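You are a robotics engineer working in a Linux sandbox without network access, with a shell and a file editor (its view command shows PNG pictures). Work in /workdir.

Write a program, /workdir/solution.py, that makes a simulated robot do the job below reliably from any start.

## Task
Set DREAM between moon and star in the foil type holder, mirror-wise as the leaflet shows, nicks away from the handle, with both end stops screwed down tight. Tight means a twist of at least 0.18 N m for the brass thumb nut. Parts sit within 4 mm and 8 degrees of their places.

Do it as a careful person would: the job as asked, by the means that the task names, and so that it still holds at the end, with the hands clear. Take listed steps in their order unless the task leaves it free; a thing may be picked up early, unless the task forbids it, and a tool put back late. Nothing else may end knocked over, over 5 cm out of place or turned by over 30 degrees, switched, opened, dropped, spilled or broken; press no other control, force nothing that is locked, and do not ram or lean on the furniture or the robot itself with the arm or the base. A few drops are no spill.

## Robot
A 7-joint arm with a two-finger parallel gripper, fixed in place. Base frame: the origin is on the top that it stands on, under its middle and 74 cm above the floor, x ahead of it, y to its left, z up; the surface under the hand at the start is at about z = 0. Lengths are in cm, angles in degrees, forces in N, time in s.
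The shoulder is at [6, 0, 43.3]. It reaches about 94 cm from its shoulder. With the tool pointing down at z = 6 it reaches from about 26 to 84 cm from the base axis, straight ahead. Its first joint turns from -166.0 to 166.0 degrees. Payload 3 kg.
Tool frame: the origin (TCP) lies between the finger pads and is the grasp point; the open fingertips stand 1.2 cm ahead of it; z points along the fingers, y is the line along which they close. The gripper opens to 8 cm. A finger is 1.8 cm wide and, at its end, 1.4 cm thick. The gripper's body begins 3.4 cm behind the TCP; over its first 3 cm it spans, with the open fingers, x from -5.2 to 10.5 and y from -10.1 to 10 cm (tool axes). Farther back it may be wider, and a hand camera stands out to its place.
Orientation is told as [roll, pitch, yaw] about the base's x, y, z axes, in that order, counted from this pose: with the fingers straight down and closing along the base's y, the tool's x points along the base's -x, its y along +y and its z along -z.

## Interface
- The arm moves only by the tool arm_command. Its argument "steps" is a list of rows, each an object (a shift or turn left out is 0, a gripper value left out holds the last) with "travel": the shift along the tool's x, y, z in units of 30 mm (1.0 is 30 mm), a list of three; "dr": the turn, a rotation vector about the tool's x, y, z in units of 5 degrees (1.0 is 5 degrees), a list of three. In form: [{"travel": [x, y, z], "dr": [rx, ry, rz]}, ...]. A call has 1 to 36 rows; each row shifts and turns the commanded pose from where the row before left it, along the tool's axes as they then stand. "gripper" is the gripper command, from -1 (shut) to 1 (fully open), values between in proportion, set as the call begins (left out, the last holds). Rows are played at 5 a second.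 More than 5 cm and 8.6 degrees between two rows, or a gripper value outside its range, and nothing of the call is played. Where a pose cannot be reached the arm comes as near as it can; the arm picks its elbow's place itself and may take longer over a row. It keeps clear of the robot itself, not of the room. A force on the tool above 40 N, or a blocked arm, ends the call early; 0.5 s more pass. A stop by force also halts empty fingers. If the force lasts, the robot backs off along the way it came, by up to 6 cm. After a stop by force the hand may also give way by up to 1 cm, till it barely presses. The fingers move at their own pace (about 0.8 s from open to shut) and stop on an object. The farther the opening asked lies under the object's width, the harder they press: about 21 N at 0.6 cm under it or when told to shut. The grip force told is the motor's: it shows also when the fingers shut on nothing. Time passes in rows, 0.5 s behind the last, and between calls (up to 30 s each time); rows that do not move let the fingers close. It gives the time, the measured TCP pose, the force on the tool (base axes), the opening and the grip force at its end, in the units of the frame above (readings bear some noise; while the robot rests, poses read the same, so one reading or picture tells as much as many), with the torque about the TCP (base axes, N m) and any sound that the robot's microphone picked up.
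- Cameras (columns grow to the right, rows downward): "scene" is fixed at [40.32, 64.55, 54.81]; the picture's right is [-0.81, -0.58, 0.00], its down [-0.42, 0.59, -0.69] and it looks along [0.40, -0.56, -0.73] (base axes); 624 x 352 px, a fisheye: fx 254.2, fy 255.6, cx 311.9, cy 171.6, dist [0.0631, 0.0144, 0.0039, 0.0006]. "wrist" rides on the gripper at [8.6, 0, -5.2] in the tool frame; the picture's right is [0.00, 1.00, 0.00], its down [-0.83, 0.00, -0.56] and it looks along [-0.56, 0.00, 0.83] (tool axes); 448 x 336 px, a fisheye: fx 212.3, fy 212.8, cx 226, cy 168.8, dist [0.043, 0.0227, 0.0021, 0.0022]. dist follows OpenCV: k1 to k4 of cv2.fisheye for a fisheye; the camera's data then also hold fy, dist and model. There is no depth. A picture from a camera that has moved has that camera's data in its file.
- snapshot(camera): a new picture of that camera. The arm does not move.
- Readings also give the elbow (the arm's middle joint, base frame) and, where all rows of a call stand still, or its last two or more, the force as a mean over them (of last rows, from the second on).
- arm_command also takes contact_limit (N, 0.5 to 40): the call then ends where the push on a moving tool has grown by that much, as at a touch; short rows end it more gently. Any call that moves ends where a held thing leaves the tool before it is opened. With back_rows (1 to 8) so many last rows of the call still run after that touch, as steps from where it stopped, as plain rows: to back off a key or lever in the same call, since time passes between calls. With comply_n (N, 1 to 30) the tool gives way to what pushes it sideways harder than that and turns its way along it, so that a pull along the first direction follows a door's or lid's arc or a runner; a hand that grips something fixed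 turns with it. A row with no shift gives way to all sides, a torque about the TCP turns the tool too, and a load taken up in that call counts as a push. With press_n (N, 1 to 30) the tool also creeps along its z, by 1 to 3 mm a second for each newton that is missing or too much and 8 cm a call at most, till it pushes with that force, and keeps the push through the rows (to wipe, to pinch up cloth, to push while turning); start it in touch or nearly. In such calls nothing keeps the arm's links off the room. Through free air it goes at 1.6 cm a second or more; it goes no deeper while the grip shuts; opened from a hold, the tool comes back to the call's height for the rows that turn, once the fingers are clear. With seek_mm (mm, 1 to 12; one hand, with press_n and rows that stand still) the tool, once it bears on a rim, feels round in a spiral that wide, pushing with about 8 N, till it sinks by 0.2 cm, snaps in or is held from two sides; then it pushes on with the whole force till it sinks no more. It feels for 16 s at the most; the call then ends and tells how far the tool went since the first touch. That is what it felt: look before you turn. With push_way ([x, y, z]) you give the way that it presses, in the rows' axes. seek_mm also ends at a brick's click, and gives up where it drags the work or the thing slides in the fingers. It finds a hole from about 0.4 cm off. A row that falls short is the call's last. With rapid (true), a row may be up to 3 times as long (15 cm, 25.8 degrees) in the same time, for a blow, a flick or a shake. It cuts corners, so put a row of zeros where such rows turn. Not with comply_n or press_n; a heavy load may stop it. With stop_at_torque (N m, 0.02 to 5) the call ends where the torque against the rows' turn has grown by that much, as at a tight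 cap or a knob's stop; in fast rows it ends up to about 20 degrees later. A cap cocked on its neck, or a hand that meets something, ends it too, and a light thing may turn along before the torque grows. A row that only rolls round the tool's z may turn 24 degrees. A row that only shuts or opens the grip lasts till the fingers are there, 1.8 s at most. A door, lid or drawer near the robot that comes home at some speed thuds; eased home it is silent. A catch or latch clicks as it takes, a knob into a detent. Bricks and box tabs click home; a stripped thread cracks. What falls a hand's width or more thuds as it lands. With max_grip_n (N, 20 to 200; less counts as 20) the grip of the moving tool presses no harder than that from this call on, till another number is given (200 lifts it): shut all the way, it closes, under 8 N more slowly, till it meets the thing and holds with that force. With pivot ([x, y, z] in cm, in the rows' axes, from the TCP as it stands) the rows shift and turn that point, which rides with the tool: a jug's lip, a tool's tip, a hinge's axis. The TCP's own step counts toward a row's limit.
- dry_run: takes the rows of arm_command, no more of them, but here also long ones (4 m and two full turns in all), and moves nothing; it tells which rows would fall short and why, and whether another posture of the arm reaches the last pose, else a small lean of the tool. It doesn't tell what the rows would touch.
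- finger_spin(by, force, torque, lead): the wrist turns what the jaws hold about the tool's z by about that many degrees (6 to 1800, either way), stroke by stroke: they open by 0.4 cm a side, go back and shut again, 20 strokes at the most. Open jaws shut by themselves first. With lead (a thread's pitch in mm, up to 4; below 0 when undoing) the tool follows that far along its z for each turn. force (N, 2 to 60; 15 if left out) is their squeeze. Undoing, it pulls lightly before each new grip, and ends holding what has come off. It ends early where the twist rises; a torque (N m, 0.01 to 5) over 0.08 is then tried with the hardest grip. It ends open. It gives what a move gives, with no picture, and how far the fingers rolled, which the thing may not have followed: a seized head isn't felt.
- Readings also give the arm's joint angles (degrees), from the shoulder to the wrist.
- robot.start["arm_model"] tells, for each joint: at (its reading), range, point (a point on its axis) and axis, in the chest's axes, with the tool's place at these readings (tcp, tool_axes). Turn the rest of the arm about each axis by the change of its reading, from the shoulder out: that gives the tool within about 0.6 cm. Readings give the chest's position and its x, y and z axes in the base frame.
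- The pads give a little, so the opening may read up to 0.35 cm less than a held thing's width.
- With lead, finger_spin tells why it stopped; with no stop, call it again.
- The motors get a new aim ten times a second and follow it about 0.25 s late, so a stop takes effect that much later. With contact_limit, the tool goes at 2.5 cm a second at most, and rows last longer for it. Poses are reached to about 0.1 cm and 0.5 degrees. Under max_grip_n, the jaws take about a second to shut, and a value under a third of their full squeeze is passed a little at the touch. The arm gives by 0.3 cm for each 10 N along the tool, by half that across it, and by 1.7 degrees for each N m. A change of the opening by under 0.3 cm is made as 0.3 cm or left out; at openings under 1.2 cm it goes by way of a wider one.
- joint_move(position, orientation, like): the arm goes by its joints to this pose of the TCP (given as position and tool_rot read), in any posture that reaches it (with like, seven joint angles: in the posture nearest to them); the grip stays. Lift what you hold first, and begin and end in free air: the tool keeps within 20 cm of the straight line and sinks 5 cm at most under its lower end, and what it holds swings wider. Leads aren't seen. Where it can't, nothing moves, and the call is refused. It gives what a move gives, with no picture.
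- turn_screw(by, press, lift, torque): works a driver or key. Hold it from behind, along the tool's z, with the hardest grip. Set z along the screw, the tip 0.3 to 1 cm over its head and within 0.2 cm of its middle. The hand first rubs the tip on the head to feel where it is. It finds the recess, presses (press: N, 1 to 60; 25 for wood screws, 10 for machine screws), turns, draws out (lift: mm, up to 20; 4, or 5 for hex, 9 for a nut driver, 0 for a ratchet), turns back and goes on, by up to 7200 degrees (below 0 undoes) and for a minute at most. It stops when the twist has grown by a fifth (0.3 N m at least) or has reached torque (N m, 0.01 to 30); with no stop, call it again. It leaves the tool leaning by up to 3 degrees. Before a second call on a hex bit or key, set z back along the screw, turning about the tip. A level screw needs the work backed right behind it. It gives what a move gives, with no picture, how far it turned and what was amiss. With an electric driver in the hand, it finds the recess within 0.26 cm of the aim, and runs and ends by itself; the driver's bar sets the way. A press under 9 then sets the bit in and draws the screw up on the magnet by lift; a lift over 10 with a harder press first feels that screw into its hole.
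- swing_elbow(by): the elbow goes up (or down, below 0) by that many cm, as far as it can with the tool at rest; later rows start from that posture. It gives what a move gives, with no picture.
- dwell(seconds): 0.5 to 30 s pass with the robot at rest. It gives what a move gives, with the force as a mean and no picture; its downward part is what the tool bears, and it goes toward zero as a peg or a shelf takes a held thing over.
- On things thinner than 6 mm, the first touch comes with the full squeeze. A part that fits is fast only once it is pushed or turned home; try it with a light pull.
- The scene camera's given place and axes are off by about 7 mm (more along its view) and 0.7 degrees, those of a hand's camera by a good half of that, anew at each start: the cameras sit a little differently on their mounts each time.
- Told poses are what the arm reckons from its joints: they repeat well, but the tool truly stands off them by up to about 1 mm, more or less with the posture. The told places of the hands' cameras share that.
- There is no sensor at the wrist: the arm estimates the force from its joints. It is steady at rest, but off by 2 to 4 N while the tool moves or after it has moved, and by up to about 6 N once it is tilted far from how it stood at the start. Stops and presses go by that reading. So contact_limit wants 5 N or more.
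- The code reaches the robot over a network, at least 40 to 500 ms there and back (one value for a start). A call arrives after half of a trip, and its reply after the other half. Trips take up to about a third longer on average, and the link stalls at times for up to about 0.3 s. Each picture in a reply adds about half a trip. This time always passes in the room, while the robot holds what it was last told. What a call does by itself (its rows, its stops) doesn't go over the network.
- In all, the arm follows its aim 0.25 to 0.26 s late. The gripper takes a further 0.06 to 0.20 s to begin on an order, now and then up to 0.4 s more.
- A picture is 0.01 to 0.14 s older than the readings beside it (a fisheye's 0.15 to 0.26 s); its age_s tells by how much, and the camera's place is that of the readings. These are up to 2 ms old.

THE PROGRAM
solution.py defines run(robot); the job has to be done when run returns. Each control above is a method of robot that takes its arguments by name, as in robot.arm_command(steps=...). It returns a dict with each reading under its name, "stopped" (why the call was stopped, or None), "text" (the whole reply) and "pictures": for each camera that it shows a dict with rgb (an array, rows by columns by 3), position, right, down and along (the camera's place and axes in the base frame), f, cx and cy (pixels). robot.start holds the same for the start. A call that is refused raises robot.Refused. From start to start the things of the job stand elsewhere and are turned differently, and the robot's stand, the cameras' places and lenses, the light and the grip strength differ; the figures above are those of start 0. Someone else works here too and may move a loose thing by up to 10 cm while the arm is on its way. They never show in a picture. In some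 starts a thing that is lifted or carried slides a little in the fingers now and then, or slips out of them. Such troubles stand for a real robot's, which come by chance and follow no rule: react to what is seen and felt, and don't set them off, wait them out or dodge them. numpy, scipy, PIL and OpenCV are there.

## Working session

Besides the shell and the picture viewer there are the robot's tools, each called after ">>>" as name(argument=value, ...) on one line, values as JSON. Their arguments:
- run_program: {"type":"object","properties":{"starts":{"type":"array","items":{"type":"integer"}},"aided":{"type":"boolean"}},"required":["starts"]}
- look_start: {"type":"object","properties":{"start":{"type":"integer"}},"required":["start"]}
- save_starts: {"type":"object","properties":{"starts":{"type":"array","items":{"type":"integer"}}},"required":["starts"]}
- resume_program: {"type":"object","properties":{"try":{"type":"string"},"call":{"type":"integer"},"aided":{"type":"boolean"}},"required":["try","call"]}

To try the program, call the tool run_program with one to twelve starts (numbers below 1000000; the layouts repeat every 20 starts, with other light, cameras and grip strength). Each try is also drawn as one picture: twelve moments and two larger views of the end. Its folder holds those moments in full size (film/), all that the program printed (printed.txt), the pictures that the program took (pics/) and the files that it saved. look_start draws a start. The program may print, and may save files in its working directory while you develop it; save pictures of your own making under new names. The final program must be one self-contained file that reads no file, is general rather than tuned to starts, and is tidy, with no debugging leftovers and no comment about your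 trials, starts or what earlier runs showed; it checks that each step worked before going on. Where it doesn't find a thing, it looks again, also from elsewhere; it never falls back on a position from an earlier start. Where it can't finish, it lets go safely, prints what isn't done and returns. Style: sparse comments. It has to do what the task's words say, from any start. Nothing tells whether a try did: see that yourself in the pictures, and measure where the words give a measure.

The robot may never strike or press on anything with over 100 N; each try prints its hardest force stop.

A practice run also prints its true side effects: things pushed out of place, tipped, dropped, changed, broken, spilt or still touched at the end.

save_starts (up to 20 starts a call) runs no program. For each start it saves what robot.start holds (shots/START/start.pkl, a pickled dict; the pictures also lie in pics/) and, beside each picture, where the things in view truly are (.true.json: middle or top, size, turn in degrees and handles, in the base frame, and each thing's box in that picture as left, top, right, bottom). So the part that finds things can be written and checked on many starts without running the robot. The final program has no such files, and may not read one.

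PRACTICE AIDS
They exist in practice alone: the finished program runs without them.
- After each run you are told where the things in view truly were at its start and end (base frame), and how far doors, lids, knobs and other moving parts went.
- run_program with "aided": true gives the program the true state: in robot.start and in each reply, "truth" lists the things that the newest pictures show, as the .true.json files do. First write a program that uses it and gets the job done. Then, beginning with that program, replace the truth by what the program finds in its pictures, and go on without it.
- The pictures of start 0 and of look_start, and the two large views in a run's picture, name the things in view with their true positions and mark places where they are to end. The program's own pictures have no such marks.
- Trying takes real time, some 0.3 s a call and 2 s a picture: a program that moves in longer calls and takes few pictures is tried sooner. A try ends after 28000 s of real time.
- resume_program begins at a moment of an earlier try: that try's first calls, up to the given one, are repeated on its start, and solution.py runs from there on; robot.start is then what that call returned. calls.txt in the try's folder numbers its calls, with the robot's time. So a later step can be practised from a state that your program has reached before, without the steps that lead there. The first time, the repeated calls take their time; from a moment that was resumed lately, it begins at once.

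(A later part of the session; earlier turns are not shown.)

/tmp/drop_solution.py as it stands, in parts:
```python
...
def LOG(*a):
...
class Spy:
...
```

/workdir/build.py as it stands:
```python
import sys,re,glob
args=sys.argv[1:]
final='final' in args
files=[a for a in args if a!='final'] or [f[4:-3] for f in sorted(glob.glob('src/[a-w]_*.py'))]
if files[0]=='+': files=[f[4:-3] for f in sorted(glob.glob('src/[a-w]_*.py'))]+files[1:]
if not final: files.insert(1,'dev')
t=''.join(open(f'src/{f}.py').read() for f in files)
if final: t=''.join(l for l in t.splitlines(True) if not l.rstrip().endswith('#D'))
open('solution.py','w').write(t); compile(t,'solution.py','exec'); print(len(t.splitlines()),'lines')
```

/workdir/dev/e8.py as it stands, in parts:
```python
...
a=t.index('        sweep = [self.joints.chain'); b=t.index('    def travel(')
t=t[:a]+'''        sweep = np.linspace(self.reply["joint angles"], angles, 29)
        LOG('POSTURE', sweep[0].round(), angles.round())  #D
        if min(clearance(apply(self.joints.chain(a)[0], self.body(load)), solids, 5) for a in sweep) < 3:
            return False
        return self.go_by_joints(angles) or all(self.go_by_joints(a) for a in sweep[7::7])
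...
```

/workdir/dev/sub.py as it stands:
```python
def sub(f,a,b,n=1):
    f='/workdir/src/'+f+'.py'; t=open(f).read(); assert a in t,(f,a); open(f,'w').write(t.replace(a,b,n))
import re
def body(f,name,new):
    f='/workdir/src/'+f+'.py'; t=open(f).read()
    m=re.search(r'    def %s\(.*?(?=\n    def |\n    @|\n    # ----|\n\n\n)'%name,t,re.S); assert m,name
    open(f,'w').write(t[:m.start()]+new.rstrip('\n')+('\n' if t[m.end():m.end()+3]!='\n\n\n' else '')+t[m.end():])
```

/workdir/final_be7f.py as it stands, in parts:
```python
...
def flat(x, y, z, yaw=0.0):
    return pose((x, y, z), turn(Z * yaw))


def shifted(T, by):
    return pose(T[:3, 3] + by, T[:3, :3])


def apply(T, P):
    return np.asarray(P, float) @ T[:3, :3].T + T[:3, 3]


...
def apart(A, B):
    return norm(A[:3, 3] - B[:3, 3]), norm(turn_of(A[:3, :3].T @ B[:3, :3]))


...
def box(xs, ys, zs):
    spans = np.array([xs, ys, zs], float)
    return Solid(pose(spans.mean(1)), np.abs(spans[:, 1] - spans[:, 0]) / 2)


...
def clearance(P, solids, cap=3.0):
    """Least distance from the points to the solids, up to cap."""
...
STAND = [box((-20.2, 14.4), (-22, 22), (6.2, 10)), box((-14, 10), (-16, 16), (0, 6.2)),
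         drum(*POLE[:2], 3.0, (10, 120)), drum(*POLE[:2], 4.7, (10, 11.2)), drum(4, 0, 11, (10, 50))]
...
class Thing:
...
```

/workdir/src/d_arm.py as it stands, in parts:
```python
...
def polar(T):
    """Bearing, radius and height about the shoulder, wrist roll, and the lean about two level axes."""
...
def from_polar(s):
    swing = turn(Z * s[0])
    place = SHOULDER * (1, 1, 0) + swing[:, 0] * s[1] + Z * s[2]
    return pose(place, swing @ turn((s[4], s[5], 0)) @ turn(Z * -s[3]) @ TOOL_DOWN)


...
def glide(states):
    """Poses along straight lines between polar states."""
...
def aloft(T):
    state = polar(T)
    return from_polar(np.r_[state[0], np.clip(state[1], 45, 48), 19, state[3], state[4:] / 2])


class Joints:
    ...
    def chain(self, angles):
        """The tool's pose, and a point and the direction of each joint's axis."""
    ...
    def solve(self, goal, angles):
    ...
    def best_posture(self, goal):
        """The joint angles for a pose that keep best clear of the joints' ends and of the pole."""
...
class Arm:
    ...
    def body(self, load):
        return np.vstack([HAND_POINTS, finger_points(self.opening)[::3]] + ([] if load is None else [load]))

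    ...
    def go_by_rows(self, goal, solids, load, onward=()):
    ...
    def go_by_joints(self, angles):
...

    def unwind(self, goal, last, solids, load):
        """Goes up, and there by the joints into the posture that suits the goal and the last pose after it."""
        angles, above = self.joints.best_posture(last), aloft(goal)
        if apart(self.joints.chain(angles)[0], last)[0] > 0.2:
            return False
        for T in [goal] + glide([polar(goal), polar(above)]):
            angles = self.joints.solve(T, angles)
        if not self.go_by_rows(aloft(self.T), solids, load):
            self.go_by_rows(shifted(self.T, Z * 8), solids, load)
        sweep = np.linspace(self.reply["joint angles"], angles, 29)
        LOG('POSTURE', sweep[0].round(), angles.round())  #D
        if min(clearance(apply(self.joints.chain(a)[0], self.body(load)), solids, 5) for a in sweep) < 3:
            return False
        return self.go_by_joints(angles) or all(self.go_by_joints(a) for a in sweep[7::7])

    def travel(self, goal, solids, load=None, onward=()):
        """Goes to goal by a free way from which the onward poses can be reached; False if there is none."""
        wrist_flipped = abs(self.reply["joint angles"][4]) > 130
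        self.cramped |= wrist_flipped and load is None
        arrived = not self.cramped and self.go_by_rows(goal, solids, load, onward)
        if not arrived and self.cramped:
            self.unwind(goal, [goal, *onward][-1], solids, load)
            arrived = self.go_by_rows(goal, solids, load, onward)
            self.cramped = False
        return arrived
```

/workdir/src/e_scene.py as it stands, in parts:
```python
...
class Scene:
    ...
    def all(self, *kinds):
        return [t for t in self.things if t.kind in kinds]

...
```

```bash
cd /workdir && cut -c1-520 runs/035_start241/log.txt; sed -n 1,20p src/d_arm.py; grep -n "STAND =" -B3 -A4 src/c_kit.py; grep -n "def polar" -A22 src/*.py | cut -d- -f3- | head -30
```

```text
0|1 time_s: 1405.6
position: [-14.34, 31.38, 16.45]
tool_rot: [0.2, -0.3, 59.9]
contact_force: [-0.1, 0.6, 0.5]
mean force: [-0.01, 0.12, 1.01]
torque: [-0.18, 0.02, -0.08]
gripper_width: 3.89
grip_force: 0.0
joint angles: [89.5, 32.5, 43.4, 131.4, 134.8, -31.6, -71.3]
elbow: [0.51, 22.11, 66.7]
joints allow a turn about the tool's z of: [210.0, -140.0]
chest position: [0.01, -0.0, 43.3]
chest axes: [[1.0, 0.0, 0.0], [0.0, 1.0, 0.0], [0.0, 0.0, 1.0]]
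stops so far: 3, the hardest at 44 N
0|1 [89.5,32.5,43.4,131.4,134.8,-31.6,-71.3] [-164.0,-99.0,-164.0,6.0,-164.0,-33.0,-209.0] [164.0,99.0,164.0,174.0,164.0,179.0,119.0] [122.95,37.4,16.45,63.05,-0.18,-0.31]
1|1 [1.0,0.0,0.0] every row is in reach
2|1 [-1.0,-0.0,-0.0] every row is in reach
3|1 [0.0,1.0,0.0] every row is in reach
4|1 [-0.0,-1.0,-0.0] would fall short: row 1 (row 1: the arm would meet the robot's body; short by 2.6 cm and 0.0 degrees; no clear posture reaches the last pose from here; it does with the tool turned by [-15.0, -26.0, 0.0] degrees about the base axes)
5|1 [0.0,0.0,1.0] every row is in reach
6|1 [-0.0,-0.0,-1.0] every row is in reach
7|1   dry 3 [-18.48,37.76,19.0] row 3 (row 3 (row 3: joint 5, 6 at its end (1 is at the shoulder); short by 2.9 cm and 1.0 degrees; another posture of the arm reaches the last pose)
8|1   dry 4 [-18.48,37.76,19.0] row 3 (row 3 (row 3: joint 5, 6 at its end (1 is at the shoulder); short by 2.3 cm and 0.0 degrees; another posture of the arm reaches the last pose)
9|1   dry 3 [-18.48,37.76,19.0] row 2, 3 (ro (row 2: joint 5, 6 at its end (1 is at the shoulder); short by 1.1 cm and 1.0 degrees; another posture of the arm reaches the last pose)
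10|1   dry 3 [-14.34,31.38,24.45] row 3 (row 3 (row 3: joint 5, 6 at its end (1 is at the shoulder); short by 2.7 cm and 0.0 degrees; another posture of the arm reaches the last pose)
11|1   dry 4 [-14.34,31.38,24.45] row 3 (row 3 (row 3: joint 5, 6 at its end (1 is at the shoulder); short by 2.7 cm and 0.0 degrees; another posture of the arm reaches the last pose)
12|1   dry 5 [-14.34,31.38,24.45] row 3 (row 3 (row 3: joint 5, 6 at its end (1 is at the shoulder); short by 2.9 cm and 1.0 degrees; another posture of the arm reaches the last pose)
12|1 POSTURE [90.0,32.0,43.0,131.0,135.0,-32.0,-71.0] [60.0,12.0,0.0,147.0,0.0,21.0,0.0]
14|1   mv 17 [26.0,34.64,20.0] [-0.03,-0.21,-0.12] [0.0, -0.9, 60.0] F [1.37,-0.54,1.04] w 3.89
14|1 travel True
14|1 [43.3,25.7,21.0,123.6,163.1,-32.4,-163.3]


# ---------------------------------------------------------------- moving the arm

def polar(T):
    """Bearing, radius and height about the shoulder, wrist roll, and the lean about two level axes."""
    d = T[:3, 3] - SHOULDER
    bearing = wrap(heading(d), POLE_BEARING - 360)
    R = turn(Z * -bearing) @ T[:3, :3]
    lean = unit(np.cross(-Z, R[:, 2])) * angle(-Z, R[:, 2])
    roll = wrap(-heading((turn(-lean) @ R @ TOOL_DOWN)[:, 0]), -225)
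    return np.array([bearing, np.hypot(*d[:2]), T[2, 3], roll, lean[0], lean[1]])


def from_polar(s):
    swing = turn(Z * s[0])
    place = SHOULDER * (1, 1, 0) + swing[:, 0] * s[1] + Z * s[2]
    return pose(place, swing @ turn((s[4], s[5], 0)) @ turn(Z * -s[3]) @ TOOL_DOWN)


src/d_arm.py:5:def polar(T):
    """Bearing, radius and height about the shoulder, wrist roll, and the lean about two level axes."""
    d = T[:3, 3] - SHOULDER
    bearing = wrap(heading(d), POLE_BEARING - 360)
    R = turn(Z * -bearing) @ T[:3, :3]
    lean = unit(np.cross(-Z, R[:, 2])) * angle(-Z, R[:, 2])
    roll = wrap(-heading((turn(-lean) @ R @ TOOL_DOWN)[:, 0]), -225)
    return np.array([bearing, np.hypot(*d[:2]), T[2, 3], roll, lean[0], lean[1]])


def from_polar(s):
    swing = turn(Z * s[0])
    place = SHOULDER * (1, 1, 0) + swing[:, 0] * s[1] + Z * s[2]
    return pose(place, swing @ turn((s[4], s[5], 0)) @ turn(Z * -s[3]) @ TOOL_DOWN)


def strain(T):
    """0 where the arm reaches a pose with ease, 1 and more at the end of its reach."""
    axis = T[:3, 2]
    flange = T[:3, 3] - 20.7 * axis - SHOULDER
    wrist = flange - 8.8 * unit(flange - axis * (flange @ axis))
    span = norm(wrist)
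    if not 20 < span < 71.8:
```

```bash
cd /workdir/dev && python3 - <<'EOF'
exec(open('sub.py').read())
t=open('../src/d_arm.py').read()
old=t[t.index('    def unwind('):t.index('    def travel(')]
new='''    def unwind(self, goal, last, solids, load):
        """Goes into the open, and there by the joints into the posture that suits the goal and the last pose after it."""
        def roomy(posture):
            return clearance(apply(self.joints.chain(posture)[0], self.body(load)), solids, 5) > 3

        angles, roll = self.joints.best_posture(last), polar(self.T)[3]
        if apart(self.joints.chain(angles)[0], last)[0] > 0.2:
            return
        for T in [goal] + glide([polar(goal), polar(aloft(goal))]):
            angles = self.joints.solve(T, angles)
        stages = [aloft(self.T), shifted(self.T, Z * 8), self.T] + [from_polar((b, 38, 19, roll, 0, 0)) for b in (80, 50, 20)]
        for stage in stages if roomy(angles) else stages[:1]:
            if self.go_by_rows(stage, solids, load):
                sweep = np.linspace(self.reply["joint angles"], angles, 29)
                LOG('POSTURE', sweep[0].round(), angles.round(), all(map(roomy, sweep)))  #D
                if all(map(roomy, sweep)) and (self.go_by_joints(angles) or all(map(self.go_by_joints, sweep[7::7]))):
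                    return

'''
sub('d_arm',old,new)
EOF
cd .. && cat > src/x_stuck.py <<'EOF'


def run(robot):
    robot = Spy(robot)
    arm = Arm(robot)
    solids = STAND + [box((-200, 200), (-200, 200), (0, 5))] + Thing('leaflet', flat(17.1, 59, 0, 1)).solids
    LOG('travel', arm.travel(from_polar(np.r_[0, 34, 38, 0, 0, 0]), solids))
    LOG(np.array(arm.reply['joint angles']))
EOF
python3 build.py + x_stuck; sed -n 690,745p runs/034_start241/calls.txt | awk '{printf "%s:%s:%s ", $1,$2,substr($4,1,4)}'; ls runs/034_start241/pics | tail -32 | grep png | tr '\n' ' '
```

```text
2249 lines
690:1278.8:arm_ 691:1279.2:snap 692:1280.9:arm_ 693:1283.6:arm_ 694:1285.0:arm_ 695:1285.4:snap 696:1287.4:arm_ 697:1287.8:dry_ 698:1291.0:arm_ 699:1291.3:snap 700:1292.0:dry_ 701:1293.6:arm_ 702:1294.0:snap 703:1295.6:arm_ 704:1297.0:dry_ 705:1300.7:arm_ 706:1301.0:snap 707:1302.4:arm_ 708:1304.2:arm_ 709:1305.5:arm_ 710:1307.3:arm_ 711:1307.6:snap 712:1309.3:dry_ 713:1311.5:arm_ 714:1312.5:arm_ 715:1312.9:snap 716:1313.5:dry_ 717:1315.2:arm_ 718:1315.5:snap 719:1317.1:arm_ 720:1319.9:arm_ 721:1321.5:arm_ 722:1321.8:snap 723:1323.9:arm_ 724:1324.2:dry_ 725:1327.7:arm_ 726:1328.0:snap 727:1328.7:dry_ 728:1330.3:arm_ 729:1330.7:snap 730:1332.2:arm_ 731:1334.0:arm_ 732:1337.0:arm_ 733:1339.0:arm_ 734:1340.8:arm_ 735:1342.6:arm_ 736:1342.9:snap 737:1343.6:dry_ 738:1345.2:arm_ 739:1345.6:snap 740:1347.2:arm_ 741:1348.3:dry_ 742:1352.9:arm_ 743:1354.2:arm_ 744:1354.5:snap 745:1355.2:dry_ 769_wrist.png 773_wrist.png 776_wrist.png 780_wrist.png 784_wrist.png 787_wrist.png 794_wrist.png 797_wrist.png 803_wrist.png 806_wrist.png 812_wrist.png 815_wrist.png 818_wrist.png 821_wrist.png 824_wrist.png 830_wrist.png 
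```

>>> resume_program(try="034_start241", call=779)

```text
start 241: the program ran to its end; ended at 1421 s after 13 calls; force stops 0; side effects: none; picture: runs/036_start241/film.png
truly, at the start (base frame, cm): foil type holder middle [18.0, 30.0, 1.7], turned 0.0 degrees; star ornament middle [61.1, 22.9, 1.2], turned 46.0 degrees; brass letter m middle [-15.6, 30.3, 2.4], turned -162.0 degrees; brass letter a middle [41.0, 26.3, 2.4], turned -19.0 degrees; brass letter e middle [-8.9, 32.2, 2.4], turned 21.0 degrees; brass letter r middle [-17.3, 23.0, 2.4], turned 9.0 degrees; brass letter d middle [49.7, 31.3, 2.4], turned -7.0 degrees; moon ornament middle [-10.5, 24.8, 2.4], turned 102.0 degrees; black end stop middle [-18.9, 37.5, 2.5], turned 15.0 degrees; black end stop middle [46.3, 40.0, 2.5], turned -13.0 degrees; brass thumb nut middle [-9.3, 47.6, 1.3], turned -164.0 degrees; brass thumb nut middle [45.3, 47.0, 1.3], turned 169.0 degrees; foil type leaflet middle [17.1, 59.0, 13.3], turned 1.0 degrees; brass letter l middle [45.9, 32.1, 2.4], turned 170.0 degrees; second type board middle [49.5, 32.1, 0.6], turned -13.0 degrees; brass letter p middle [47.8, 24.8, 2.4], turned -16.0 degrees
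truly, at the end (base frame, cm): foil type holder middle [17.7, 37.6, 1.7], turned 1.0 degrees; star ornament middle [11.2, 33.6, 3.6], turned 1.0 degrees; brass letter m middle [13.7, 33.6, 3.6], turned 1.0 degrees; brass letter a middle [16.2, 33.7, 3.6], turned 1.0 degrees; brass letter e middle [18.3, 33.7, 3.6], turned 1.0 degrees; brass letter r middle [-17.3, 23.0, 2.4], turned 9.0 degrees; brass letter d middle [49.7, 31.3, 2.4], turned -7.0 degrees; moon ornament middle [-10.5, 24.8, 2.4], turned 102.0 degrees; black end stop middle [6.7, 33.6, 2.3], turned -179.0 degrees; black end stop middle [28.8, 34.0, 2.3], turned 2.0 degrees; brass thumb nut middle [5.0, 33.5, 2.7], turned 35.0 degrees; brass thumb nut middle [30.5, 34.0, 2.7], turned -10.0 degrees; brass letter p middle [47.8, 24.8, 2.4], turned -16.0 degrees
```

```bash
cd /workdir && grep -v "  dry" runs/036_start241/log.txt | cut -c1-200; ls runs/034_start241/pics | grep png | tail -12 | tr '\n' ' '; python3 - <<'EOF'
import cv2,glob,numpy as np
fs=sorted(glob.glob('/workdir/runs/034_start241/pics/*_wrist.png'))[-8:]
ims=[cv2.imread(f) for f in fs]
for f,i in zip(fs,ims): cv2.putText(i,f[-13:-10],(5,20),0,.7,(0,255,255),2)
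cv2.imwrite('/workdir/v/a.png',np.vstack([np.hstack(ims[:2]),np.hstack(ims[2:4])]))
EOF
```

```text
8|1   mv 3 [-14.34,31.38,16.45] [-0.01,0.0,0.0] [0.2, -0.2, 59.9] F [-0.04,0.57,0.55] w 3.89
8|1 POSTURE [90.0,32.0,43.0,131.0,135.0,-32.0,-71.0] [17.0,12.0,-15.0,147.0,9.0,21.0,-7.0] False
10|1   mv 12 [12.6,37.42,19.0] [-0.03,-0.1,-0.04] [0.1, 0.1, 17.0] F [0.79,-0.11,2.17] w 3.89
10|1 POSTURE [50.0,28.0,38.0,128.0,148.0,-33.0,-84.0] [17.0,12.0,-15.0,147.0,9.0,21.0,-7.0] True
11|1   now [16.0,12.0,-15.0,147.0,10.0,21.0,-7.0] [-0.01,-0.05,-0.0,0.2,-0.2,0.1]
13|1   mv 10 [40.0,0.0,38.0] [0.07,0.12,0.04] [-0.3, 0.1, 0.1] F [0.31,-0.48,1.37] w 3.89
13|1 travel True
13|1 [13.8,-34.9,-13.7,159.0,-9.8,55.7,8.0]
784_wrist.png 787_wrist.png 794_wrist.png 797_wrist.png 803_wrist.png 806_wrist.png 812_wrist.png 815_wrist.png 818_wrist.png 821_wrist.png 824_wrist.png 830_wrist.png 
```

View /workdir/v/a.png

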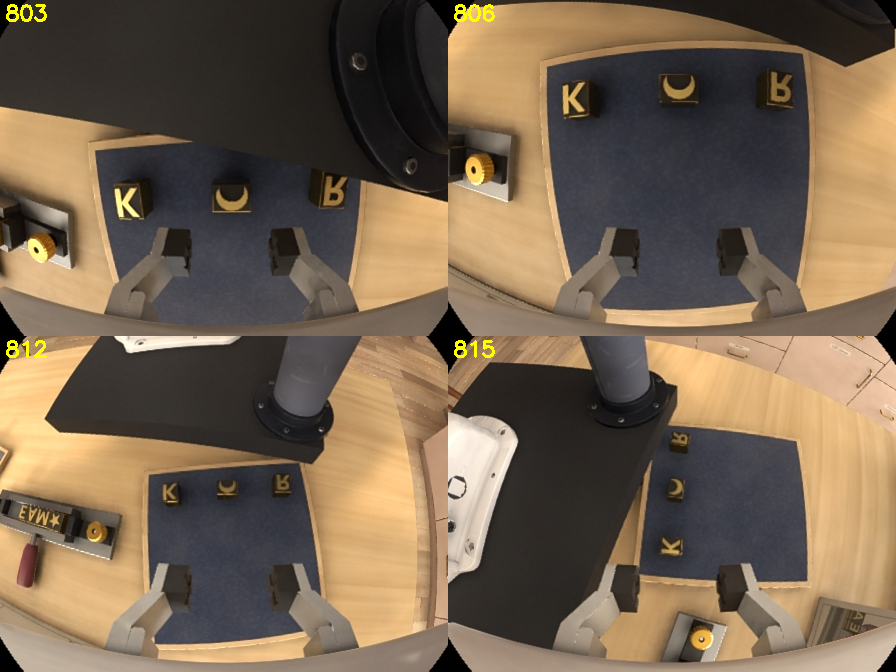

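```bash
cd /workdir && python3 build.py final && md5sum solution.py && cp solution.py final_3.py && grep -nE "LOG|#D|Spy|pickle|open\(|truth|__import__" solution.py; awk 'length>130' solution.py | wc -l
```

```text
2170 lines
f817c614c31fabd510473a9352d7211a  solution.py
0
```

>>> run_program(starts=[250,251,252,253,254,255,256,257,258,259])

```text
start 250: the program ran to its end; ended at 1662 s after 989 calls; force stops 1, the hardest at 40 N; side effects: none; picture: runs/037_start250/film.png
truly, at the start (base frame, cm): foil type holder middle [23.0, 30.0, 1.7], turned 0.0 degrees; star ornament middle [47.3, 18.2, 1.2], turned -153.0 degrees; brass letter m middle [-14.9, 29.7, 2.4], turned 163.0 degrees; brass letter a middle [49.2, 22.8, 2.4], turned 71.0 degrees; brass letter e middle [-4.7, 27.6, 2.4], turned 169.0 degrees; brass letter r middle [-18.0, 23.5, 2.4], turned -17.0 degrees; brass letter d middle [58.7, 30.6, 2.4], turned -89.0 degrees; moon ornament middle [-11.1, 22.2, 2.4], turned 76.0 degrees; black end stop middle [-13.1, 37.3, 2.5], turned -11.0 degrees; black end stop middle [49.8, 37.6, 2.5], turned -150.0 degrees; brass thumb nut middle [-5.5, 49.3, 1.0], turned -142.0 degrees; brass thumb nut middle [55.1, 45.2, 1.3], turned 177.0 degrees; brass letter l middle [51.7, 31.1, 2.4], turned 178.0 degrees; brass letter p middle [54.7, 24.2, 2.4], turned -8.0 degrees; foil type leaflet middle [21.8, 59.1, 13.3], turned -1.0 degrees; second type board middle [55.3, 31.7, 0.6], turned -5.0 degrees
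truly, at the end (base frame, cm): foil type holder middle [23.2, 30.4, 1.7], turned 0.0 degrees; star ornament middle [16.7, 26.5, 3.6], turned 0.0 degrees; brass letter m middle [19.2, 26.5, 3.6], turned 0.0 degrees; brass letter a middle [21.8, 26.6, 3.6], turned 0.0 degrees; brass letter e middle [23.9, 26.6, 3.6], turned 0.0 degrees; brass letter r middle [25.9, 26.6, 3.6], turned 0.0 degrees; brass letter d middle [28.1, 26.6, 3.6], turned 0.0 degrees; moon ornament middle [30.1, 26.6, 3.6], turned 0.0 degrees; black end stop middle [12.2, 26.5, 2.3], turned -180.0 degrees; black end stop middle [34.3, 26.6, 2.3], turned 1.0 degrees; brass thumb nut middle [10.5, 26.4, 2.7], turned -159.0 degrees; brass thumb nut middle [36.0, 26.6, 2.7], turned 137.0 degrees; brass letter l middle [51.7, 31.1, 2.4], turned 178.0 degrees; brass letter p middle [54.7, 24.2, 2.4], turned -8.0 degrees; second type board middle [55.3, 31.7, 0.6], turned -5.0 degrees; brass letter k middle [-4.3, 20.8, 2.4], turned -11.0 degrees
Looking again: the stop slipped out of the fingers.
Looking again: the moon slipped out of the fingers.
Looking again: the D slipped out of the fingers.

start 251: the program ran to its end; ended at 1601 s after 969 calls; force stops 0; side effects: none; picture: runs/037_start251/film.png
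truly, at the start (base frame, cm): foil type holder middle [28.0, 30.0, 1.7], turned 0.0 degrees; star ornament middle [69.2, 19.7, 2.4], turned 67.0 degrees; brass letter m middle [-9.0, 32.1, 2.4], turned -179.0 degrees; brass letter a middle [52.9, 20.9, 2.4], turned 0.0 degrees; brass letter e middle [-3.4, 31.1, 2.4], turned -57.0 degrees; brass letter r middle [-12.8, 25.5, 2.4], turned -8.0 degrees; brass letter d middle [59.9, 29.6, 2.4], turned 69.0 degrees; moon ornament middle [-5.8, 25.2, 2.4], turned 85.0 degrees; black end stop middle [-12.6, 41.3, 2.5], turned 101.0 degrees; black end stop middle [53.5, 35.6, 2.5], turned 6.0 degrees; brass thumb nut middle [-3.3, 38.1, 2.2], turned 49.0 degrees; brass thumb nut middle [70.8, 41.5, 1.3], turned 94.0 degrees; brass letter p middle [59.9, 21.7, 2.4], turned 3.0 degrees; brass letter l middle [55.6, 28.0, 2.4], turned -171.0 degrees
truly, at the end (base frame, cm): foil type holder middle [28.2, 30.2, 1.7], turned -1.0 degrees; star ornament middle [21.6, 26.4, 3.6], turned -1.0 degrees; brass letter m middle [24.1, 26.4, 3.6], turned -1.0 degrees; brass letter a middle [26.6, 26.3, 3.6], turned -1.0 degrees; brass letter e middle [28.9, 26.3, 3.6], turned -1.0 degrees; brass letter r middle [30.9, 26.3, 3.6], turned -1.0 degrees; brass letter d middle [33.0, 26.3, 3.6], turned 0.0 degrees; moon ornament middle [35.1, 26.3, 3.6], turned -1.0 degrees; black end stop middle [17.2, 26.5, 2.3], turned 179.0 degrees; black end stop middle [39.2, 26.1, 2.3], turned 0.0 degrees; brass thumb nut middle [15.4, 26.4, 2.7], turned 11.0 degrees; brass thumb nut middle [40.9, 26.2, 2.7], turned 35.0 degrees; brass letter l middle [55.6, 28.0, 2.4], turned -171.0 degrees; brass letter k middle [1.2, 25.0, 2.4], turned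 -2.0 degrees; foil type leaflet middle [25.7, 57.6, 13.3], turned 1.0 degrees; second type board middle [59.0, 29.2, 0.6], turned 6.0 degrees
Looking again: the stop slipped out of the fingers.

start 252: the program ran to its end; ended at 1406 s after 779 calls; force stops 0; side effects: none; picture: runs/037_start252/film.png
truly, at the start (base frame, cm): foil type holder middle [33.0, 30.0, 1.7], turned 0.0 degrees; star ornament middle [70.6, 16.2, 1.2], turned 65.0 degrees; brass letter m middle [-2.0, 29.5, 2.4], turned -178.0 degrees; brass letter a middle [57.3, 26.4, 2.4], turned -14.0 degrees; brass letter e middle [5.0, 29.4, 2.4], turned 5.0 degrees; brass letter r middle [-5.6, 22.9, 2.4], turned -7.0 degrees; brass letter d middle [68.6, 31.5, 2.4], turned -92.0 degrees; moon ornament middle [1.4, 22.8, 2.4], turned 86.0 degrees; black end stop middle [-3.7, 36.3, 2.5], turned 138.0 degrees; black end stop middle [59.3, 42.5, 2.5], turned 51.0 degrees; brass thumb nut middle [6.4, 33.6, 2.2], turned 1.0 degrees; brass thumb nut middle [74.9, 41.2, 2.2], turned 170.0 degrees; foil type leaflet middle [28.7, 56.6, 13.3], turned -3.0 degrees; brass letter k middle [8.4, 22.7, 2.4], turned -1.0 degrees; first type board middle [1.5, 30.3, 0.6], turned -1.0 degrees; brass letter l middle [61.7, 32.5, 2.4], turned 175.0 degrees
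truly, at the end (base frame, cm): foil type holder middle [35.3, 32.9, 1.7], turned 1.0 degrees; star ornament middle [28.8, 28.9, 3.6], turned 2.0 degrees; brass letter m middle [31.3, 28.9, 3.6], turned 2.0 degrees; brass letter a middle [33.7, 29.0, 3.6], turned 3.0 degrees; brass letter e middle [35.9, 29.0, 3.6], turned 0.0 degrees; brass letter r middle [37.9, 28.9, 3.6], turned 1.0 degrees; brass letter d middle [40.0, 29.0, 3.6], turned 1.0 degrees; moon ornament middle [42.1, 29.1, 3.6], turned 1.0 degrees; black end stop middle [24.3, 29.0, 2.3], turned -178.0 degrees; black end stop middle [46.4, 29.0, 2.3], turned 1.0 degrees; brass thumb nut middle [22.6, 28.8, 2.7], turned -73.0 degrees; brass thumb nut middle [48.1, 29.1, 2.7], turned -87.0 degrees; brass letter k middle [8.4, 22.7, 2.4], turned -1.0 degrees; foil type leaflet middle [28.7, 56.6, 13.3], turned -3.0 degrees; first type board middle [1.5, 30.3, 0.6], turned -1.0 degrees; brass letter l middle [61.7, 32.5, 2.4], turned 175.0 degrees

start 253: the program ran to its end; ended at 1577 s after 1044 calls; force stops 2, the hardest at 46 N; side effects: none; picture: runs/037_start253/film.png
truly, at the start (base frame, cm): foil type holder middle [28.0, 30.0, 1.7], turned 0.0 degrees; star ornament middle [61.9, 16.4, 1.2], turned 114.0 degrees; brass letter m middle [-10.3, 31.2, 2.4], turned -174.0 degrees; brass letter a middle [54.5, 24.8, 2.4], turned 4.0 degrees; brass letter e middle [-3.3, 31.5, 2.4], turned 9.0 degrees; brass letter r middle [-13.5, 24.3, 2.4], turned -3.0 degrees; brass letter d middle [63.4, 34.6, 2.4], turned -43.0 degrees; moon ornament middle [-6.5, 24.6, 2.4], turned 90.0 degrees; black end stop middle [-14.0, 38.8, 2.5], turned 37.0 degrees; black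 end stop middle [54.1, 39.5, 2.5], turned 10.0 degrees; brass thumb nut middle [-1.8, 42.5, 2.2], turned -99.0 degrees; brass thumb nut middle [52.8, 46.3, 1.3], turned 6.0 degrees; foil type leaflet middle [24.5, 60.5, 13.3], turned 0.0 degrees; brass letter k middle [0.5, 25.0, 2.4], turned 3.0 degrees; first type board middle [-6.9, 32.1, 0.6], turned 3.0 degrees
truly, at the end (base frame, cm): foil type holder middle [28.1, 30.5, 1.7], turned 1.0 degrees; star ornament middle [21.6, 26.5, 3.6], turned 1.0 degrees; brass letter m middle [24.1, 26.6, 3.6], turned 1.0 degrees; brass letter a middle [26.6, 26.6, 3.6], turned 1.0 degrees; brass letter e middle [28.9, 26.7, 3.6], turned 1.0 degrees; brass letter r middle [30.9, 26.7, 3.6], turned 1.0 degrees; brass letter d middle [33.1, 26.8, 3.6], turned 1.0 degrees; moon ornament middle [35.1, 26.8, 3.6], turned 1.0 degrees; black end stop middle [17.2, 26.4, 2.3], turned -179.0 degrees; black end stop middle [39.2, 26.8, 2.3], turned 1.0 degrees; brass thumb nut middle [15.5, 26.3, 2.7], turned -72.0 degrees; brass thumb nut middle [41.0, 26.9, 2.7], turned -82.0 degrees; brass letter l middle [56.8, 32.0, 2.4], turned -167.0 degrees; brass letter k middle [0.5, 25.0, 2.4], turned 3.0 degrees; brass letter p middle [61.4, 26.1, 2.4], turned 7.0 degrees; second type board middle [60.1, 33.4, 0.6], turned 10.0 degrees
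Looking again: the stop slipped out of the fingers.
Looking again: the stop slipped out of the fingers.
Looking again: the nut slipped out of the fingers.
Looking again: the R slipped out of the fingers.

start 254: the program ran to its end; ended at 1646 s after 999 calls; force stops 0; side effects: none; picture: runs/037_start254/film.png
truly, at the start (base frame, cm): foil type holder middle [27.8, 26.6, 1.7], turned -115.0 degrees; star ornament middle [63.0, 19.6, 2.4], turned 163.0 degrees; brass letter m middle [-16.0, 32.2, 2.4], turned -91.0 degrees; brass letter a middle [46.6, 26.2, 2.4], turned 95.0 degrees; brass letter e middle [-8.3, 29.0, 2.4], turned -5.0 degrees; brass letter r middle [-19.8, 24.3, 2.4], turned -17.0 degrees; brass letter d middle [58.9, 30.9, 2.4], turned -93.0 degrees; moon ornament middle [-12.9, 23.0, 2.4], turned 76.0 degrees; black end stop middle [-13.4, 39.7, 2.5], turned 41.0 degrees; black end stop middle [51.9, 39.8, 2.5], turned -9.0 degrees; brass thumb nut middle [-10.9, 49.8, 1.0], turned -46.0 degrees; brass thumb nut middle [68.2, 28.9, 1.3], turned -98.0 degrees; brass letter p middle [54.4, 24.8, 2.4], turned -12.0 degrees; brass letter l middle [52.0, 31.9, 2.4], turned 174.0 degrees; second type board middle [55.5, 32.2, 0.6], turned -9.0 degrees
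truly, at the end (base frame, cm): foil type holder middle [28.3, 27.2, 1.7], turned -113.0 degrees; star ornament middle [27.3, 34.7, 3.6], turned -113.0 degrees; brass letter m middle [26.3, 32.4, 3.6], turned -113.0 degrees; brass letter a middle [25.2, 30.1, 3.6], turned -113.0 degrees; brass letter e middle [24.4, 28.1, 3.6], turned -113.0 degrees; brass letter r middle [23.6, 26.1, 3.6], turned -113.0 degrees; brass letter d middle [22.7, 24.2, 3.6], turned -113.0 degrees; moon ornament middle [21.9, 22.3, 3.6], turned -113.0 degrees; black end stop middle [28.9, 38.8, 2.3], turned 67.0 degrees; black end stop middle [20.4, 18.5, 2.3], turned -113.0 degrees; brass thumb nut middle [19.7, 16.9, 2.7], turned 39.0 degrees; brass thumb nut middle [29.6, 40.4, 2.7], turned 126.0 degrees; brass letter l middle [52.0, 31.9, 2.4], turned 174.0 degrees; foil type leaflet middle [29.6, 58.6, 13.3], turned -4.0 degrees; brass letter p middle [54.4, 24.8, 2.4], turned -12.0 degrees; brass letter k middle [-6.0, 21.7, 2.4], turned -11.0 degrees

start 255: the program ran to its end; ended at 1345 s after 744 calls; force stops 1, the hardest at 40 N; side effects: none; picture: runs/037_start255/film.png
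truly, at the start (base frame, cm): foil type holder middle [28.0, 30.0, 1.7], turned 0.0 degrees; star ornament middle [65.5, 17.5, 1.2], turned 84.0 degrees; brass letter m middle [-5.5, 31.1, 2.4], turned -173.0 degrees; brass letter a middle [52.0, 25.5, 2.4], turned -6.0 degrees; brass letter e middle [2.4, 32.0, 2.4], turned 106.0 degrees; brass letter r middle [-8.5, 24.2, 2.4], turned -2.0 degrees; brass letter d middle [62.5, 32.2, 2.4], turned -84.0 degrees; moon ornament middle [-1.5, 24.7, 2.4], turned 91.0 degrees; black end stop middle [-7.3, 38.8, 2.5], turned 4.0 degrees; black end stop middle [51.2, 39.3, 2.5], turned 152.0 degrees; brass thumb nut middle [-15.8, 36.5, 1.0], turned 47.0 degrees; brass thumb nut middle [71.8, 47.1, 1.0], turned -178.0 degrees; brass letter l middle [55.5, 32.2, 2.4], turned -177.0 degrees; brass letter p middle [59.0, 25.5, 2.4], turned -3.0 degrees; second type board middle [59.0, 33.0, 0.6], turned 0.0 degrees; foil type leaflet middle [31.9, 59.0, 13.3], turned 3.0 degrees
truly, at the end (base frame, cm): foil type holder middle [28.1, 30.5, 1.7], turned 1.0 degrees; star ornament middle [21.5, 26.5, 3.6], turned 1.0 degrees; brass letter m middle [24.1, 26.5, 3.6], turned 1.0 degrees; brass letter a middle [26.5, 26.6, 3.6], turned 1.0 degrees; brass letter e middle [28.7, 26.6, 3.6], turned 1.0 degrees; brass letter r middle [30.7, 26.7, 3.6], turned 1.0 degrees; brass letter d middle [32.9, 26.8, 3.6], turned 1.0 degrees; moon ornament middle [35.0, 26.8, 3.6], turned 1.0 degrees; black end stop middle [17.1, 26.3, 2.3], turned -179.0 degrees; black end stop middle [39.2, 26.8, 2.3], turned 1.0 degrees; brass thumb nut middle [15.4, 26.3, 2.7], turned -129.0 degrees; brass thumb nut middle [40.9, 26.9, 2.7], turned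 -81.0 degrees; brass letter k middle [5.5, 25.2, 2.4], turned 4.0 degrees; brass letter l middle [55.5, 32.2, 2.4], turned -177.0 degrees; brass letter p middle [59.0, 25.5, 2.4], turned -3.0 degrees; foil type leaflet middle [31.9, 59.0, 13.3], turned 3.0 degrees

start 256: the program ran to its end; ended at 1238 s after 837 calls; force stops 2, the hardest at 40 N; side effects: none; picture: runs/037_start256/film.png
truly, at the start (base frame, cm): foil type holder middle [33.0, 30.0, 1.7], turned 0.0 degrees; brass letter m middle [-5.6, 32.2, 2.4], turned -174.0 degrees; brass letter a middle [55.7, 25.5, 2.4], turned -3.0 degrees; brass letter e middle [1.4, 32.5, 2.4], turned 9.0 degrees; brass letter r middle [-8.8, 25.4, 2.4], turned -3.0 degrees; brass letter d middle [62.6, 31.1, 2.4], turned -163.0 degrees; moon ornament middle [-1.8, 25.7, 2.4], turned 90.0 degrees; black end stop middle [-8.6, 40.6, 2.5], turned -50.0 degrees; black end stop middle [57.3, 40.1, 2.5], turned 3.0 degrees; brass thumb nut middle [5.1, 44.3, 2.2], turned -73.0 degrees; brass thumb nut middle [72.0, 45.2, 2.2], turned 149.0 degrees; foil type leaflet middle [34.2, 58.4, 13.3], turned 2.0 degrees; dollar coin middle [8.0, 79.0, 18.1], turned -90.0 degrees; brass letter k middle [5.2, 26.0, 2.4], turned 3.0 degrees; first type board middle [-2.1, 33.2, 0.6], turned 3.0 degrees; dollar coin middle [8.0, 85.0, 18.1], turned -90.0 degrees
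truly, at the end (base frame, cm): foil type holder middle [33.2, 30.3, 1.7], turned 1.0 degrees; star ornament middle [26.6, 26.4, 3.6], turned 0.0 degrees; brass letter m middle [29.2, 26.3, 3.6], turned 0.0 degrees; brass letter a middle [31.7, 26.3, 3.6], turned 0.0 degrees; brass letter e middle [33.8, 26.4, 3.6], turned 1.0 degrees; brass letter r middle [35.7, 26.5, 3.6], turned 1.0 degrees; brass letter d middle [38.0, 26.5, 3.6], turned 1.0 degrees; moon ornament middle [40.1, 26.5, 3.6], turned 2.0 degrees; black end stop middle [22.2, 26.3, 2.3], turned -180.0 degrees; black end stop middle [44.3, 26.5, 2.3], turned 1.0 degrees; brass thumb nut middle [20.5, 26.2, 2.7], turned -113.0 degrees; brass thumb nut middle [46.0, 26.5, 2.7], turned -123.0 degrees; brass letter l middle [58.9, 32.4, 2.4], turned -174.0 degrees; brass letter k middle [5.2, 26.0, 2.4], turned 3.0 degrees; foil type leaflet middle [34.2, 58.4, 13.3], turned 2.0 degrees; second type board middle [62.4, 33.3, 0.6], turned 3.0 degrees

start 257: the program ran to its end; ended at 1466 s after 960 calls; force stops 0; side effects: none; picture: runs/037_start257/film.png
truly, at the start (base frame, cm): foil type holder middle [43.0, 30.0, 1.7], turned 0.0 degrees; star ornament middle [86.7, 19.1, 1.2], turned -38.0 degrees; brass letter m middle [6.7, 30.8, 2.4], turned 176.0 degrees; brass letter a middle [67.1, 25.1, 2.4], turned -8.0 degrees; brass letter e middle [13.6, 30.0, 2.4], turned -1.0 degrees; brass letter r middle [2.4, 24.6, 2.4], turned -13.0 degrees; brass letter d middle [74.2, 29.8, 2.4], turned -179.0 degrees; moon ornament middle [9.4, 23.8, 2.4], turned 80.0 degrees; black end stop middle [6.3, 38.7, 2.5], turned -7.0 degrees; black end stop middle [69.9, 39.6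, 2.5], turned -2.0 degrees; brass thumb nut middle [61.7, 28.5, 1.2], turned -115.0 degrees
truly, at the end (base frame, cm): foil type holder middle [43.0, 29.9, 1.7], turned 0.0 degrees; star ornament middle [36.4, 26.1, 3.6], turned -1.0 degrees; brass letter m middle [38.9, 26.1, 3.6], turned 0.0 degrees; brass letter a middle [41.5, 26.0, 3.6], turned -1.0 degrees; brass letter e middle [43.6, 26.1, 3.6], turned -1.0 degrees; brass letter r middle [45.6, 26.1, 3.6], turned 0.0 degrees; brass letter d middle [47.8, 26.0, 3.6], turned -1.0 degrees; moon ornament middle [49.9, 26.0, 3.6], turned -1.0 degrees; black end stop middle [31.9, 26.0, 2.3], turned 179.0 degrees; black end stop middle [54.0, 26.1, 2.3], turned -1.0 degrees; brass thumb nut middle [30.2, 26.1, 2.7], turned 14.0 degrees; brass thumb nut middle [55.8, 26.0, 2.7], turned -178.0 degrees; brass letter l middle [70.9, 31.7, 2.4], turned -179.0 degrees; brass letter p middle [74.1, 24.9, 2.4], turned -5.0 degrees; second type board middle [74.4, 32.4, 0.6], turned -2.0 degrees; foil type leaflet middle [42.7, 57.5, 13.3], turned 4.0 degrees
Looking again: the stop slipped out of the fingers.
Looking again: the star slipped out of the fingers.
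Looking again: the R slipped out of the fingers.

start 258: the program ran to its end; ended at 1109 s after 666 calls; force stops 0; side effects: none; picture: runs/037_start258/film.png
truly, at the start (base frame, cm): foil type holder middle [43.0, 30.0, 1.7], turned 0.0 degrees; star ornament middle [61.6, 20.7, 1.3], turned 89.0 degrees; brass letter m middle [11.3, 30.3, 2.4], turned -177.0 degrees; brass letter a middle [68.8, 23.4, 2.4], turned 4.0 degrees; brass letter e middle [19.1, 31.1, 2.4], turned -101.0 degrees; brass letter r middle [7.9, 23.6, 2.4], turned -6.0 degrees; brass letter d middle [78.0, 30.0, 2.4], turned -91.0 degrees; moon ornament middle [14.9, 23.6, 2.4], turned 87.0 degrees; black end stop middle [7.4, 39.3, 2.5], turned -150.0 degrees; black end stop middle [68.5, 38.1, 2.5], turned 10.0 degrees; brass thumb nut middle [83.2, 30.1, 2.2], turned 141.0 degrees; brass letter p middle [75.7, 24.6, 2.4], turned 7.0 degrees; brass letter l middle [71.1, 30.6, 2.4], turned -167.0 degrees
truly, at the end (base frame, cm): foil type holder middle [43.0, 29.9, 1.7], turned 0.0 degrees; star ornament middle [36.4, 25.9, 3.6], turned 0.0 degrees; brass letter m middle [39.0, 26.0, 3.6], turned 0.0 degrees; brass letter a middle [41.4, 26.1, 3.6], turned 0.0 degrees; brass letter e middle [43.6, 26.1, 3.6], turned 0.0 degrees; brass letter r middle [45.6, 26.0, 3.6], turned 1.0 degrees; brass letter d middle [47.8, 26.1, 3.6], turned 1.0 degrees; moon ornament middle [49.8, 26.1, 3.6], turned 0.0 degrees; black end stop middle [32.0, 25.9, 2.3], turned -180.0 degrees; black end stop middle [54.1, 26.1, 2.3], turned 0.0 degrees; brass thumb nut middle [30.3, 25.9, 2.7], turned 50.0 degrees; brass thumb nut middle [55.8, 26.1, 2.7], turned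 -134.0 degrees; brass letter k middle [21.9, 23.7, 2.4], turned 0.0 degrees; first type board middle [14.8, 31.1, 0.6], turned 0.0 degrees; foil type leaflet middle [42.0, 60.2, 13.3], turned 0.0 degrees; brass letter l middle [71.1, 30.6, 2.4], turned -167.0 degrees

start 259: the program ran to its end; ended at 1202 s after 777 calls; force stops 0; side effects: none; picture: runs/037_start259/film.png
truly, at the start (base frame, cm): foil type holder middle [28.0, 30.0, 1.7], turned 0.0 degrees; star ornament middle [57.3, 16.5, 1.2], turned -6.0 degrees; brass letter m middle [-4.5, 32.8, 2.4], turned -175.0 degrees; brass letter a middle [49.5, 26.8, 2.4], turned -72.0 degrees; brass letter e middle [2.5, 33.1, 2.4], turned 8.0 degrees; brass letter r middle [-7.7, 26.0, 2.4], turned -4.0 degrees; brass letter d middle [61.1, 31.6, 2.4], turned -87.0 degrees; moon ornament middle [-0.7, 26.2, 2.4], turned 89.0 degrees; black end stop middle [-6.1, 40.5, 2.5], turned 2.0 degrees; black end stop middle [53.3, 39.8, 2.5], turned -3.0 degrees; brass thumb nut middle [-14.2, 37.5, 1.3], turned -86.0 degrees; brass thumb nut middle [67.8, 36.7, 2.2], turned -110.0 degrees; brass letter l middle [54.2, 31.9, 2.4], turned -180.0 degrees; brass letter p middle [57.3, 25.1, 2.4], turned -6.0 degrees; second type board middle [57.7, 32.6, 0.6], turned -3.0 degrees; foil type leaflet middle [41.0, 59.4, 13.3], turned -1.0 degrees
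truly, at the end (base frame, cm): foil type holder middle [28.2, 30.5, 1.7], turned 0.0 degrees; star ornament middle [21.6, 26.6, 3.6], turned 0.0 degrees; brass letter m middle [24.1, 26.6, 3.6], turned 0.0 degrees; brass letter a middle [26.6, 26.7, 3.6], turned 0.0 degrees; brass letter e middle [28.8, 26.7, 3.6], turned 1.0 degrees; brass letter r middle [30.8, 26.7, 3.6], turned 1.0 degrees; brass letter d middle [33.0, 26.7, 3.6], turned 0.0 degrees; moon ornament middle [35.0, 26.7, 3.6], turned 0.0 degrees; black end stop middle [17.2, 26.6, 2.3], turned -180.0 degrees; black end stop middle [39.3, 26.7, 2.3], turned 0.0 degrees; brass thumb nut middle [15.5, 26.6, 2.7], turned 152.0 degrees; brass thumb nut middle [41.0, 26.7, 2.7], turned 98.0 degrees; brass letter k middle [6.2, 26.5, 2.4], turned 2.0 degrees; brass letter l middle [54.2, 31.9, 2.4], turned -180.0 degrees; brass letter p middle [57.3, 25.1, 2.4], turned -6.0 degrees; second type board middle [57.7, 32.6, 0.6], turned -3.0 degrees
```

```bash
cd /workdir; md5sum solution.py
```

```text
f817c614c31fabd510473a9352d7211a  solution.py
```

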